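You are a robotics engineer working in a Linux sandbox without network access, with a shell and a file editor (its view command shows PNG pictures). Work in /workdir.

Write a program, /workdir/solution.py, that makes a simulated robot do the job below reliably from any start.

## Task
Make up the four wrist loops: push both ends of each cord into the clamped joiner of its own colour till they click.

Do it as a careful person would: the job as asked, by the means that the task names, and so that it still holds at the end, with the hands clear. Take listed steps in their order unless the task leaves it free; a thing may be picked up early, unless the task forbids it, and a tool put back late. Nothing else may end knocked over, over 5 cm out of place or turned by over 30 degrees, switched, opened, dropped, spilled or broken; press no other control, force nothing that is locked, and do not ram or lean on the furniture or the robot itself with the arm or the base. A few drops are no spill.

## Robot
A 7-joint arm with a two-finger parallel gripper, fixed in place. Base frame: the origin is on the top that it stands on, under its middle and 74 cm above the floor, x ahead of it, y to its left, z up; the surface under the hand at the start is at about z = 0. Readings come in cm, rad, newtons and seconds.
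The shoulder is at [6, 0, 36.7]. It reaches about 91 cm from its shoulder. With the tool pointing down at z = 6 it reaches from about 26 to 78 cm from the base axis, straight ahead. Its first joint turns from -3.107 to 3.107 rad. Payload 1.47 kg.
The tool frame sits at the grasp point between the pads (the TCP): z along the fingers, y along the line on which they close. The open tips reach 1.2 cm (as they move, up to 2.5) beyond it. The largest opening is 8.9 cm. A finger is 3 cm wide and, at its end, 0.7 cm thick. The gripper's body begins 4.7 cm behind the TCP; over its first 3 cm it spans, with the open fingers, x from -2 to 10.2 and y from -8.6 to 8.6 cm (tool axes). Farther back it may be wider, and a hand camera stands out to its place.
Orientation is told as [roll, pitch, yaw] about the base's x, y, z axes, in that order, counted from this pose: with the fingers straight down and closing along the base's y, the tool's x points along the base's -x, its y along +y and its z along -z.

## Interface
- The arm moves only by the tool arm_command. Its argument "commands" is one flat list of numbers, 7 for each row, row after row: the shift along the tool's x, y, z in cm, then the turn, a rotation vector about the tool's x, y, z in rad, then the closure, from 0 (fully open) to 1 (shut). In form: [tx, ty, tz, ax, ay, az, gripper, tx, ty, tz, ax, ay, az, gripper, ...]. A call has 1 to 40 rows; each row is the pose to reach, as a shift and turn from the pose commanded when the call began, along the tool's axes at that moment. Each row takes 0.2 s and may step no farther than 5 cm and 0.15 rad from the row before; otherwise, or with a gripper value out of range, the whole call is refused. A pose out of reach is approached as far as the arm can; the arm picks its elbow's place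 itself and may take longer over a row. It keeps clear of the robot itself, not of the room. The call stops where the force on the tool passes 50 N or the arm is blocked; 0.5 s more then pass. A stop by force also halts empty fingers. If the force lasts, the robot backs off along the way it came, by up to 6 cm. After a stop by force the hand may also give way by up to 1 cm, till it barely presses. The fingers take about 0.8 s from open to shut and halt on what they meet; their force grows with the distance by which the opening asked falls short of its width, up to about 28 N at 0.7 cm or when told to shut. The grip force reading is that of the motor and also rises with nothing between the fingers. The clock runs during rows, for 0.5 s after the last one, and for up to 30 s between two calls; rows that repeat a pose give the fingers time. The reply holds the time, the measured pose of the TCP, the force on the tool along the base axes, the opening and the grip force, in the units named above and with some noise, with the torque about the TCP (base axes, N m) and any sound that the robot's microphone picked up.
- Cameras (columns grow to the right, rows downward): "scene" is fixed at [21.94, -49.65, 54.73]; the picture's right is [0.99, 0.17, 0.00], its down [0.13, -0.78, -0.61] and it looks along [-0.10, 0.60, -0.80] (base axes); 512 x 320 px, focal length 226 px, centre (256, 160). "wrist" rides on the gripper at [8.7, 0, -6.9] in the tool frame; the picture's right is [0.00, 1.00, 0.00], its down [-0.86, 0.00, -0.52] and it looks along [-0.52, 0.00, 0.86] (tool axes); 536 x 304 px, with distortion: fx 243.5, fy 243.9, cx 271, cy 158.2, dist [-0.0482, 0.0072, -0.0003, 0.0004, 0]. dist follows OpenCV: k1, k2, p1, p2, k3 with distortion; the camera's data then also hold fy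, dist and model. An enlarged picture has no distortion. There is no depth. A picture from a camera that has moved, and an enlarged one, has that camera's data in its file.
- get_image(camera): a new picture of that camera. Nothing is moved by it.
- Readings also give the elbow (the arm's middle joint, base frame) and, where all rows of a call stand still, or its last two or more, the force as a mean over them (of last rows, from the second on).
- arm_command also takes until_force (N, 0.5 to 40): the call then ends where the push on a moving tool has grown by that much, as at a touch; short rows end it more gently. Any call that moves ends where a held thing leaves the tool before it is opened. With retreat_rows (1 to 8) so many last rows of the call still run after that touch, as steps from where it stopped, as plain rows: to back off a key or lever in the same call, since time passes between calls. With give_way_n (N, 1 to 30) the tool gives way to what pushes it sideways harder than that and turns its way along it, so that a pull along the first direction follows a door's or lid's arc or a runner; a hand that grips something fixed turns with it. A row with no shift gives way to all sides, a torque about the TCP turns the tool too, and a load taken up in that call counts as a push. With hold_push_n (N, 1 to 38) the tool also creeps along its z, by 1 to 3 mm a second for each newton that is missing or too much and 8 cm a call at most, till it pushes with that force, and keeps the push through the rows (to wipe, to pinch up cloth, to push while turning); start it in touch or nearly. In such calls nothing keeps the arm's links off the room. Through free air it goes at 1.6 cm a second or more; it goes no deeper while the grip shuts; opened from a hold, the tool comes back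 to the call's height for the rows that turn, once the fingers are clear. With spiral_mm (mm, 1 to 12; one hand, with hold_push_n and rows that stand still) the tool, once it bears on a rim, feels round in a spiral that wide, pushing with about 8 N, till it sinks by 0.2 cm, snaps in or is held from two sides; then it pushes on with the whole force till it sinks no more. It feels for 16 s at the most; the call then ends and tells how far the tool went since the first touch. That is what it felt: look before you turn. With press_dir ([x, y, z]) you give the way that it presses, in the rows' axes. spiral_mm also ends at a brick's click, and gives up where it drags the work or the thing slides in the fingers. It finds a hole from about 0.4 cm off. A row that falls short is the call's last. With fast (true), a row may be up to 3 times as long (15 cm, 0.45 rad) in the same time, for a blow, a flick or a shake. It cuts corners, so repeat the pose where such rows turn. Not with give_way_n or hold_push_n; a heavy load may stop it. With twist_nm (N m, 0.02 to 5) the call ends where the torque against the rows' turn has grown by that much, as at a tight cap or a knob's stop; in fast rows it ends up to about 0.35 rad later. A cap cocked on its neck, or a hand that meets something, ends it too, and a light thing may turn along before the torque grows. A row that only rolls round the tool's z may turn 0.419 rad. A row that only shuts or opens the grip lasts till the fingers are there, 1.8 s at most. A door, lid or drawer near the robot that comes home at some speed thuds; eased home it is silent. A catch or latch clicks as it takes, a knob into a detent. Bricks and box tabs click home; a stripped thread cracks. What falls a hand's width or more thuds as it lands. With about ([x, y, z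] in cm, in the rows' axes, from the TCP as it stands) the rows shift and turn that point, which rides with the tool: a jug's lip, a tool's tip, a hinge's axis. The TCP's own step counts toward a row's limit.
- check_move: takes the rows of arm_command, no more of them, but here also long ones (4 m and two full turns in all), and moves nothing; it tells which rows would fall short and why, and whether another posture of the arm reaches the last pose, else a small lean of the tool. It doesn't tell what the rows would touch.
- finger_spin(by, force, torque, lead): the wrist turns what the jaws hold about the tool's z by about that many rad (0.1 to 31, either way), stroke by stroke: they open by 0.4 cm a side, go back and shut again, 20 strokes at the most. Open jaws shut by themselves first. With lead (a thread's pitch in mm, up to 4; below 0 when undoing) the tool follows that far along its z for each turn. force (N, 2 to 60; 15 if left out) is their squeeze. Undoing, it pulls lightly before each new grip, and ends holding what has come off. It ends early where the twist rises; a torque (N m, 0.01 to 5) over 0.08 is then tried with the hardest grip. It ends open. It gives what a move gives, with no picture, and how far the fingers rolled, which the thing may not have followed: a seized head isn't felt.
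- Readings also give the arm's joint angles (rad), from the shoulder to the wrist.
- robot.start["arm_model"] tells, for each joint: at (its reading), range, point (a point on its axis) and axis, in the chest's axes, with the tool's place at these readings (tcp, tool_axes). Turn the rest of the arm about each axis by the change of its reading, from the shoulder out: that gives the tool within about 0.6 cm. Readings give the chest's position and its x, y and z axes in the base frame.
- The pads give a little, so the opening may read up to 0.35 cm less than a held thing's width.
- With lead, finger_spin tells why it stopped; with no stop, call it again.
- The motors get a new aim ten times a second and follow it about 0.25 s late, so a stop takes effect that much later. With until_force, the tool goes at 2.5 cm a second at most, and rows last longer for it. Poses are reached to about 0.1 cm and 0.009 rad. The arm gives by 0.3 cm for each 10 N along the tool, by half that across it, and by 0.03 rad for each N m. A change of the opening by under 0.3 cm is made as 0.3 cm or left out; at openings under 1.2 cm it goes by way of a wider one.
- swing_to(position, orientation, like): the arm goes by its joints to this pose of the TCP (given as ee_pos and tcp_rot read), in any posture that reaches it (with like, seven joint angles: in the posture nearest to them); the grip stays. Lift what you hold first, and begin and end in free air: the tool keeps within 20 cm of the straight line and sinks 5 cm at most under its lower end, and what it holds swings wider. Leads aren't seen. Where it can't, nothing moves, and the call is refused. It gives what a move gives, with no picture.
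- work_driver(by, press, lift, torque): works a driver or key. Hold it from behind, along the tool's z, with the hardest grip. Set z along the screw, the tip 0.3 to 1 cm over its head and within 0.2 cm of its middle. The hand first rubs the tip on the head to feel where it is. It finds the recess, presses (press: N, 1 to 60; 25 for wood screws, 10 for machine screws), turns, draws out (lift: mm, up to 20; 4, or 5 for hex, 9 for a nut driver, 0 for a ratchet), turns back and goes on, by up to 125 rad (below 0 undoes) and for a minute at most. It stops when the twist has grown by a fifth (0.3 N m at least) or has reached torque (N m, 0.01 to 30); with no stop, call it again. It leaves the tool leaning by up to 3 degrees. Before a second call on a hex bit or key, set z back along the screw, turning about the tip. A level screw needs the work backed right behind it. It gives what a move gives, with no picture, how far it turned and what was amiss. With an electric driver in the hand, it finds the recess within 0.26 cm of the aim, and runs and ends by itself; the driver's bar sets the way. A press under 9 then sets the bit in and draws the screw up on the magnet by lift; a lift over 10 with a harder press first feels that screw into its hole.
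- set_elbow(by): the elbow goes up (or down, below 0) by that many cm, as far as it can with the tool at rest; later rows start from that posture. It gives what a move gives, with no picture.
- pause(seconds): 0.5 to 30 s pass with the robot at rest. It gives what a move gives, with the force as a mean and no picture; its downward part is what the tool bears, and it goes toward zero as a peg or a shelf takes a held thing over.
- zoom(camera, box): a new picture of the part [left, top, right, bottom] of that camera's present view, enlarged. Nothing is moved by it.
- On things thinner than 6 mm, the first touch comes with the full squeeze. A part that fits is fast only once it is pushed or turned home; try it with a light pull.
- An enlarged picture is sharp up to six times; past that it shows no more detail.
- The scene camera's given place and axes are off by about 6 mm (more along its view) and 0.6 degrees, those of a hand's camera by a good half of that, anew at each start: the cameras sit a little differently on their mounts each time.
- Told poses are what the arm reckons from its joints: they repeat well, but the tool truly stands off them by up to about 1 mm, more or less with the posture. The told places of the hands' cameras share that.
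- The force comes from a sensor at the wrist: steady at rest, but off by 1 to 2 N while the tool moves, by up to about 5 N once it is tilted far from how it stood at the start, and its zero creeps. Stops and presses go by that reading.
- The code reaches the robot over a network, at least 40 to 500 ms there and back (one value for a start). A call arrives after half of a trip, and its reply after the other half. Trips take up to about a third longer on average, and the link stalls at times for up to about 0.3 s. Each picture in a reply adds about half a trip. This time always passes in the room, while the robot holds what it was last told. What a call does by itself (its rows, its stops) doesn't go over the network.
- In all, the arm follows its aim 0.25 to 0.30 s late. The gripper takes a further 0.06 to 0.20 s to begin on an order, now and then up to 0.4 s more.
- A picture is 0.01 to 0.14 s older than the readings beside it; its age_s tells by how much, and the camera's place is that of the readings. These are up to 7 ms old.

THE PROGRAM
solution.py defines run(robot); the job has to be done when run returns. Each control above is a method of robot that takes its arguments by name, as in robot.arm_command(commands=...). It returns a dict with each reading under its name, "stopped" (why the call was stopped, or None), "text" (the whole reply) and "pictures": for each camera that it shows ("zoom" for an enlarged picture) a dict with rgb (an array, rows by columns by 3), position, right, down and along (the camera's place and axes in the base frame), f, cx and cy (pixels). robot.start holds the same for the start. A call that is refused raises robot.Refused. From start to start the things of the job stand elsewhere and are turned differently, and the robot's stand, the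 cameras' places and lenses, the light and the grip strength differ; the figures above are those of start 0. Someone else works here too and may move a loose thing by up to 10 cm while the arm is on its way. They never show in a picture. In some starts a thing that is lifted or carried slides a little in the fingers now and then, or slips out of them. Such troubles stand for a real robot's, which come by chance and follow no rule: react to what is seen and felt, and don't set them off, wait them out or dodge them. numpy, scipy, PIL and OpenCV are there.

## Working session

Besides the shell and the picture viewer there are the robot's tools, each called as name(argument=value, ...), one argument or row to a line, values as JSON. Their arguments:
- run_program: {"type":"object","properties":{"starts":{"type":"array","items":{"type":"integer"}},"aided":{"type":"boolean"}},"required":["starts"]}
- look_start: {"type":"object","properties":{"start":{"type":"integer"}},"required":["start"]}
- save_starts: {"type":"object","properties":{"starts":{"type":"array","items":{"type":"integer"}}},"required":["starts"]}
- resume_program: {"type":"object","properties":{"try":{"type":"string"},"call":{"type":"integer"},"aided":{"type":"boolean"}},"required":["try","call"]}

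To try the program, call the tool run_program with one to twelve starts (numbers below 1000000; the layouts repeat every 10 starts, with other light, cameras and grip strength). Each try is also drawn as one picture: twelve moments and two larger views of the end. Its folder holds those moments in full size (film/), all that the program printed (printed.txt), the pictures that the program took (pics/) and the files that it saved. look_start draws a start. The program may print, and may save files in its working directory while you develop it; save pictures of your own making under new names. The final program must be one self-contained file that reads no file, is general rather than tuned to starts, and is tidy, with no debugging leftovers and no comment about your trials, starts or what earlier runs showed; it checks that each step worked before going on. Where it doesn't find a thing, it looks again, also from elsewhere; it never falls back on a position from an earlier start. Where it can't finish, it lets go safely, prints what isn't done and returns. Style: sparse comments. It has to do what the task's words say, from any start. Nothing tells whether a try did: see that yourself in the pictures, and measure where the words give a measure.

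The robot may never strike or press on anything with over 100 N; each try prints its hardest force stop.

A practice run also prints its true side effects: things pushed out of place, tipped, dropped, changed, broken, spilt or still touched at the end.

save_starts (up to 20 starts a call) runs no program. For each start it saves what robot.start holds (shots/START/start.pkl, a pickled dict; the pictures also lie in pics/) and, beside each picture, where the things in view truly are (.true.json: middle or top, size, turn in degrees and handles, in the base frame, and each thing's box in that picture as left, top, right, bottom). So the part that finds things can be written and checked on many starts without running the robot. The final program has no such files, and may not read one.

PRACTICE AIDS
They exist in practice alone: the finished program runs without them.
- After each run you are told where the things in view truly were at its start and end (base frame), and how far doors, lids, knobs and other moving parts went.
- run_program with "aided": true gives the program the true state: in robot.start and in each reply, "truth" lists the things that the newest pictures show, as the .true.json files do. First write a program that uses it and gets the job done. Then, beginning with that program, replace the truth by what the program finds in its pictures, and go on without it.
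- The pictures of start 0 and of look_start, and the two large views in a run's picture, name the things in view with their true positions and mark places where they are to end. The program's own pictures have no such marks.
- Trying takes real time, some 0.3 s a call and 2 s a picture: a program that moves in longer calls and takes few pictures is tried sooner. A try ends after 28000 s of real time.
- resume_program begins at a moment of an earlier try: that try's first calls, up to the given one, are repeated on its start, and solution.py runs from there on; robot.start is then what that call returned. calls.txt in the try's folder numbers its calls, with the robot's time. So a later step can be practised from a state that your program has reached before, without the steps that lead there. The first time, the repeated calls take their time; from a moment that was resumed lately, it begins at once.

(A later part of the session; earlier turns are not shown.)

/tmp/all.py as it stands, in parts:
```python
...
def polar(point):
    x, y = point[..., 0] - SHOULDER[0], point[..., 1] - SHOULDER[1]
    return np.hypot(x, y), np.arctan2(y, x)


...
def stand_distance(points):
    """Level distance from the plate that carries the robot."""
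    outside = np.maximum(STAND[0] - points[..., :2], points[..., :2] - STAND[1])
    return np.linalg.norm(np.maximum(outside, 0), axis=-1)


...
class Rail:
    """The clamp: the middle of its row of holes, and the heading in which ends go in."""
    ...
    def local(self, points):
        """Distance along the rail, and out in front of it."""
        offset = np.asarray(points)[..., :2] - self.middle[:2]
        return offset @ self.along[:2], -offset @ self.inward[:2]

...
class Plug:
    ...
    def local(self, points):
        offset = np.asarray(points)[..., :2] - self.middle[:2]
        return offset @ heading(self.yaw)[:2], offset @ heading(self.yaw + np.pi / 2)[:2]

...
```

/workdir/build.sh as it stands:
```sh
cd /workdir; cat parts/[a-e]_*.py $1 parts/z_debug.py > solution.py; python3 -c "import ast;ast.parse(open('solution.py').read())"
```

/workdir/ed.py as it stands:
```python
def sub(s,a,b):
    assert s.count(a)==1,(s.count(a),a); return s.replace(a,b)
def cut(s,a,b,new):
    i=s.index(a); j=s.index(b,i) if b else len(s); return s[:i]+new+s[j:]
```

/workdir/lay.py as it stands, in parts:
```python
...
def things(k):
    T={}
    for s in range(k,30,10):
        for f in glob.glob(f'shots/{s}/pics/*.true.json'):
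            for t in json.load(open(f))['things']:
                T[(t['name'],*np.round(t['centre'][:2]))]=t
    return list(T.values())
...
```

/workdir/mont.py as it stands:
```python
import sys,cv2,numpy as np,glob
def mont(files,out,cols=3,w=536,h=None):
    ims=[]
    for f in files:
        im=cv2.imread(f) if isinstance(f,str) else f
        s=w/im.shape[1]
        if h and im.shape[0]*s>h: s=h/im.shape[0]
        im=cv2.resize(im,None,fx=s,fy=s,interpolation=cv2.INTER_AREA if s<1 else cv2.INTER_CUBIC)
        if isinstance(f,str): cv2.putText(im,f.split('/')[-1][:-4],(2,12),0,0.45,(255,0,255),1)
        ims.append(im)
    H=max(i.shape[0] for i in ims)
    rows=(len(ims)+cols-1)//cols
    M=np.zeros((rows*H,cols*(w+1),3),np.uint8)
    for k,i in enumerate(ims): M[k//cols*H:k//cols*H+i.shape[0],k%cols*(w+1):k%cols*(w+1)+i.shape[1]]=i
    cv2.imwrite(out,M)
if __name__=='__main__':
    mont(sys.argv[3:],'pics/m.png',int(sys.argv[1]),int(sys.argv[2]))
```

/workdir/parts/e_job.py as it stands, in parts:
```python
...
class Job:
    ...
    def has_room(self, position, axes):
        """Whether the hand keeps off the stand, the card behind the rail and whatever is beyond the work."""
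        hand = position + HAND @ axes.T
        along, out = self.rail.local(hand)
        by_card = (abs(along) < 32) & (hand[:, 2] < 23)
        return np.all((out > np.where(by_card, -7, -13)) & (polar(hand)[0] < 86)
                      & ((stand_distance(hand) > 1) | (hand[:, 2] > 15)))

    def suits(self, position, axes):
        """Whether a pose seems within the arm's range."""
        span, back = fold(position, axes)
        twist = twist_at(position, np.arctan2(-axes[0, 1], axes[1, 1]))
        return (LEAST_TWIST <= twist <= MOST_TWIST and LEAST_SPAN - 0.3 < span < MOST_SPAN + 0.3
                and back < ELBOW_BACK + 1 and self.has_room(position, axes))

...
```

View /workdir/pics/m.png

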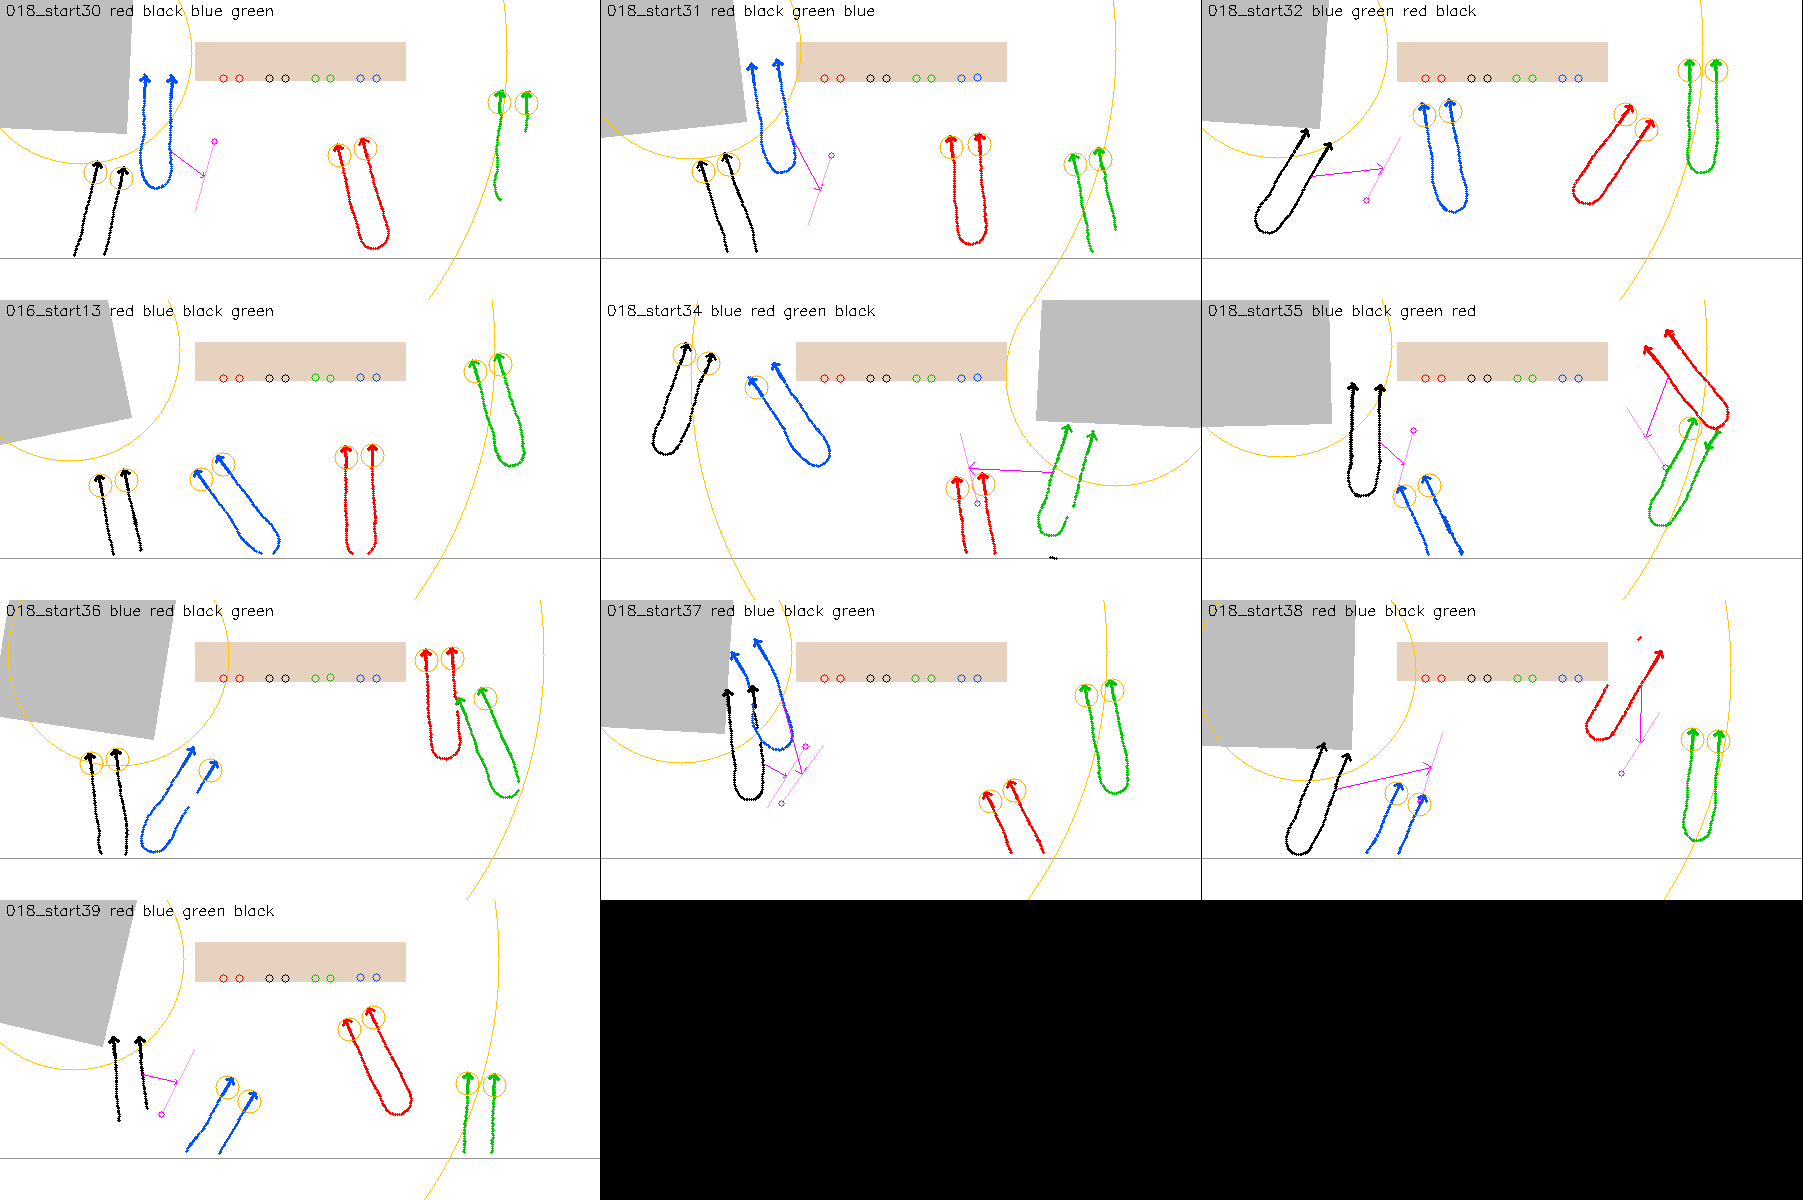

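```bash
cd /workdir && python3 - <<'EOF'
from lay import *
rails={0:(42.55,-2.47,92.47),1:(40.31,-8.62,83.82),2:(43.73,-2.47,93.88),3:(42.79,-12.12,78.68),4:(7.9,-35.87,182.37),5:(42.6,-6.07,88.79),6:(36.54,.8,98.59),7:(42.81,-2.14,93.2),8:(38.77,-.45,91.49),9:(43.47,5.45,102.87)}
for k,r in rails.items():
    rail=Rail(r[0],r[1],np.radians(r[2]))
    for t in things(k):
        if 'card' in t['name']: print(k,np.round(rail.local(np.array(t['centre'])),1),t['size'],t['yaw']-r[2])
EOF
python3 mont.py 3 600 shots/{0,4,5,6,8,9}/pics/000_scene.png
```

```text
1 [  4.3 -17.4] [30.0, 13.3, 17.9] -91.82
4 [ -6.8 -20. ] [30.0, 13.3, 17.9] -90.37
5 [  6.  -17.8] [30.0, 13.3, 17.9] -84.79
7 [  0.4 -18.3] [30.0, 13.3, 17.9] -92.2
8 [ -0.7 -16.9] [30.0, 13.3, 17.9] -85.49
9 [-10.1 -19.3] [30.0, 13.3, 17.9] -86.87
```

View /workdir/pics/m.png

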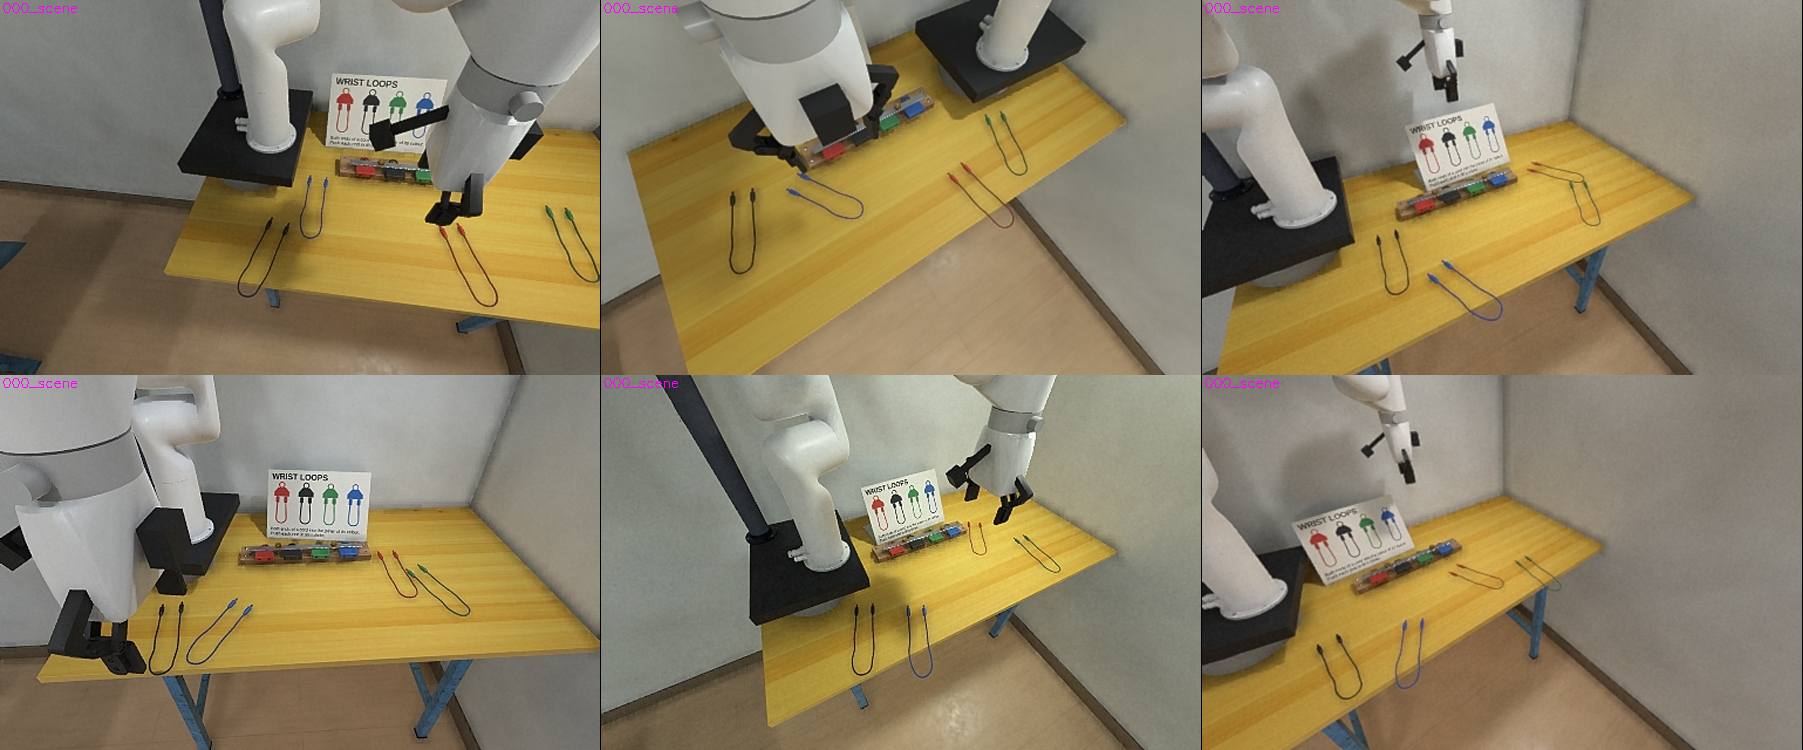

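```bash
cd /workdir && python3 - <<'EOF'
from ed import *
p='parts/e_job.py'; s=open(p).read()
s=cut(s,"        by_card = ","    def suits",'''        behind = np.where(abs(along) < 28, np.minimum(7 + 0.35 * hand[:, 2], 15), 15)
        return np.all((out > -behind) & (polar(hand)[0] < 86) & ((stand_distance(hand) > 1) | (hand[:, 2] > 15)))

''')
open(p,'w').write(s)
EOF
sh build.sh
```

```text
(no output)
```

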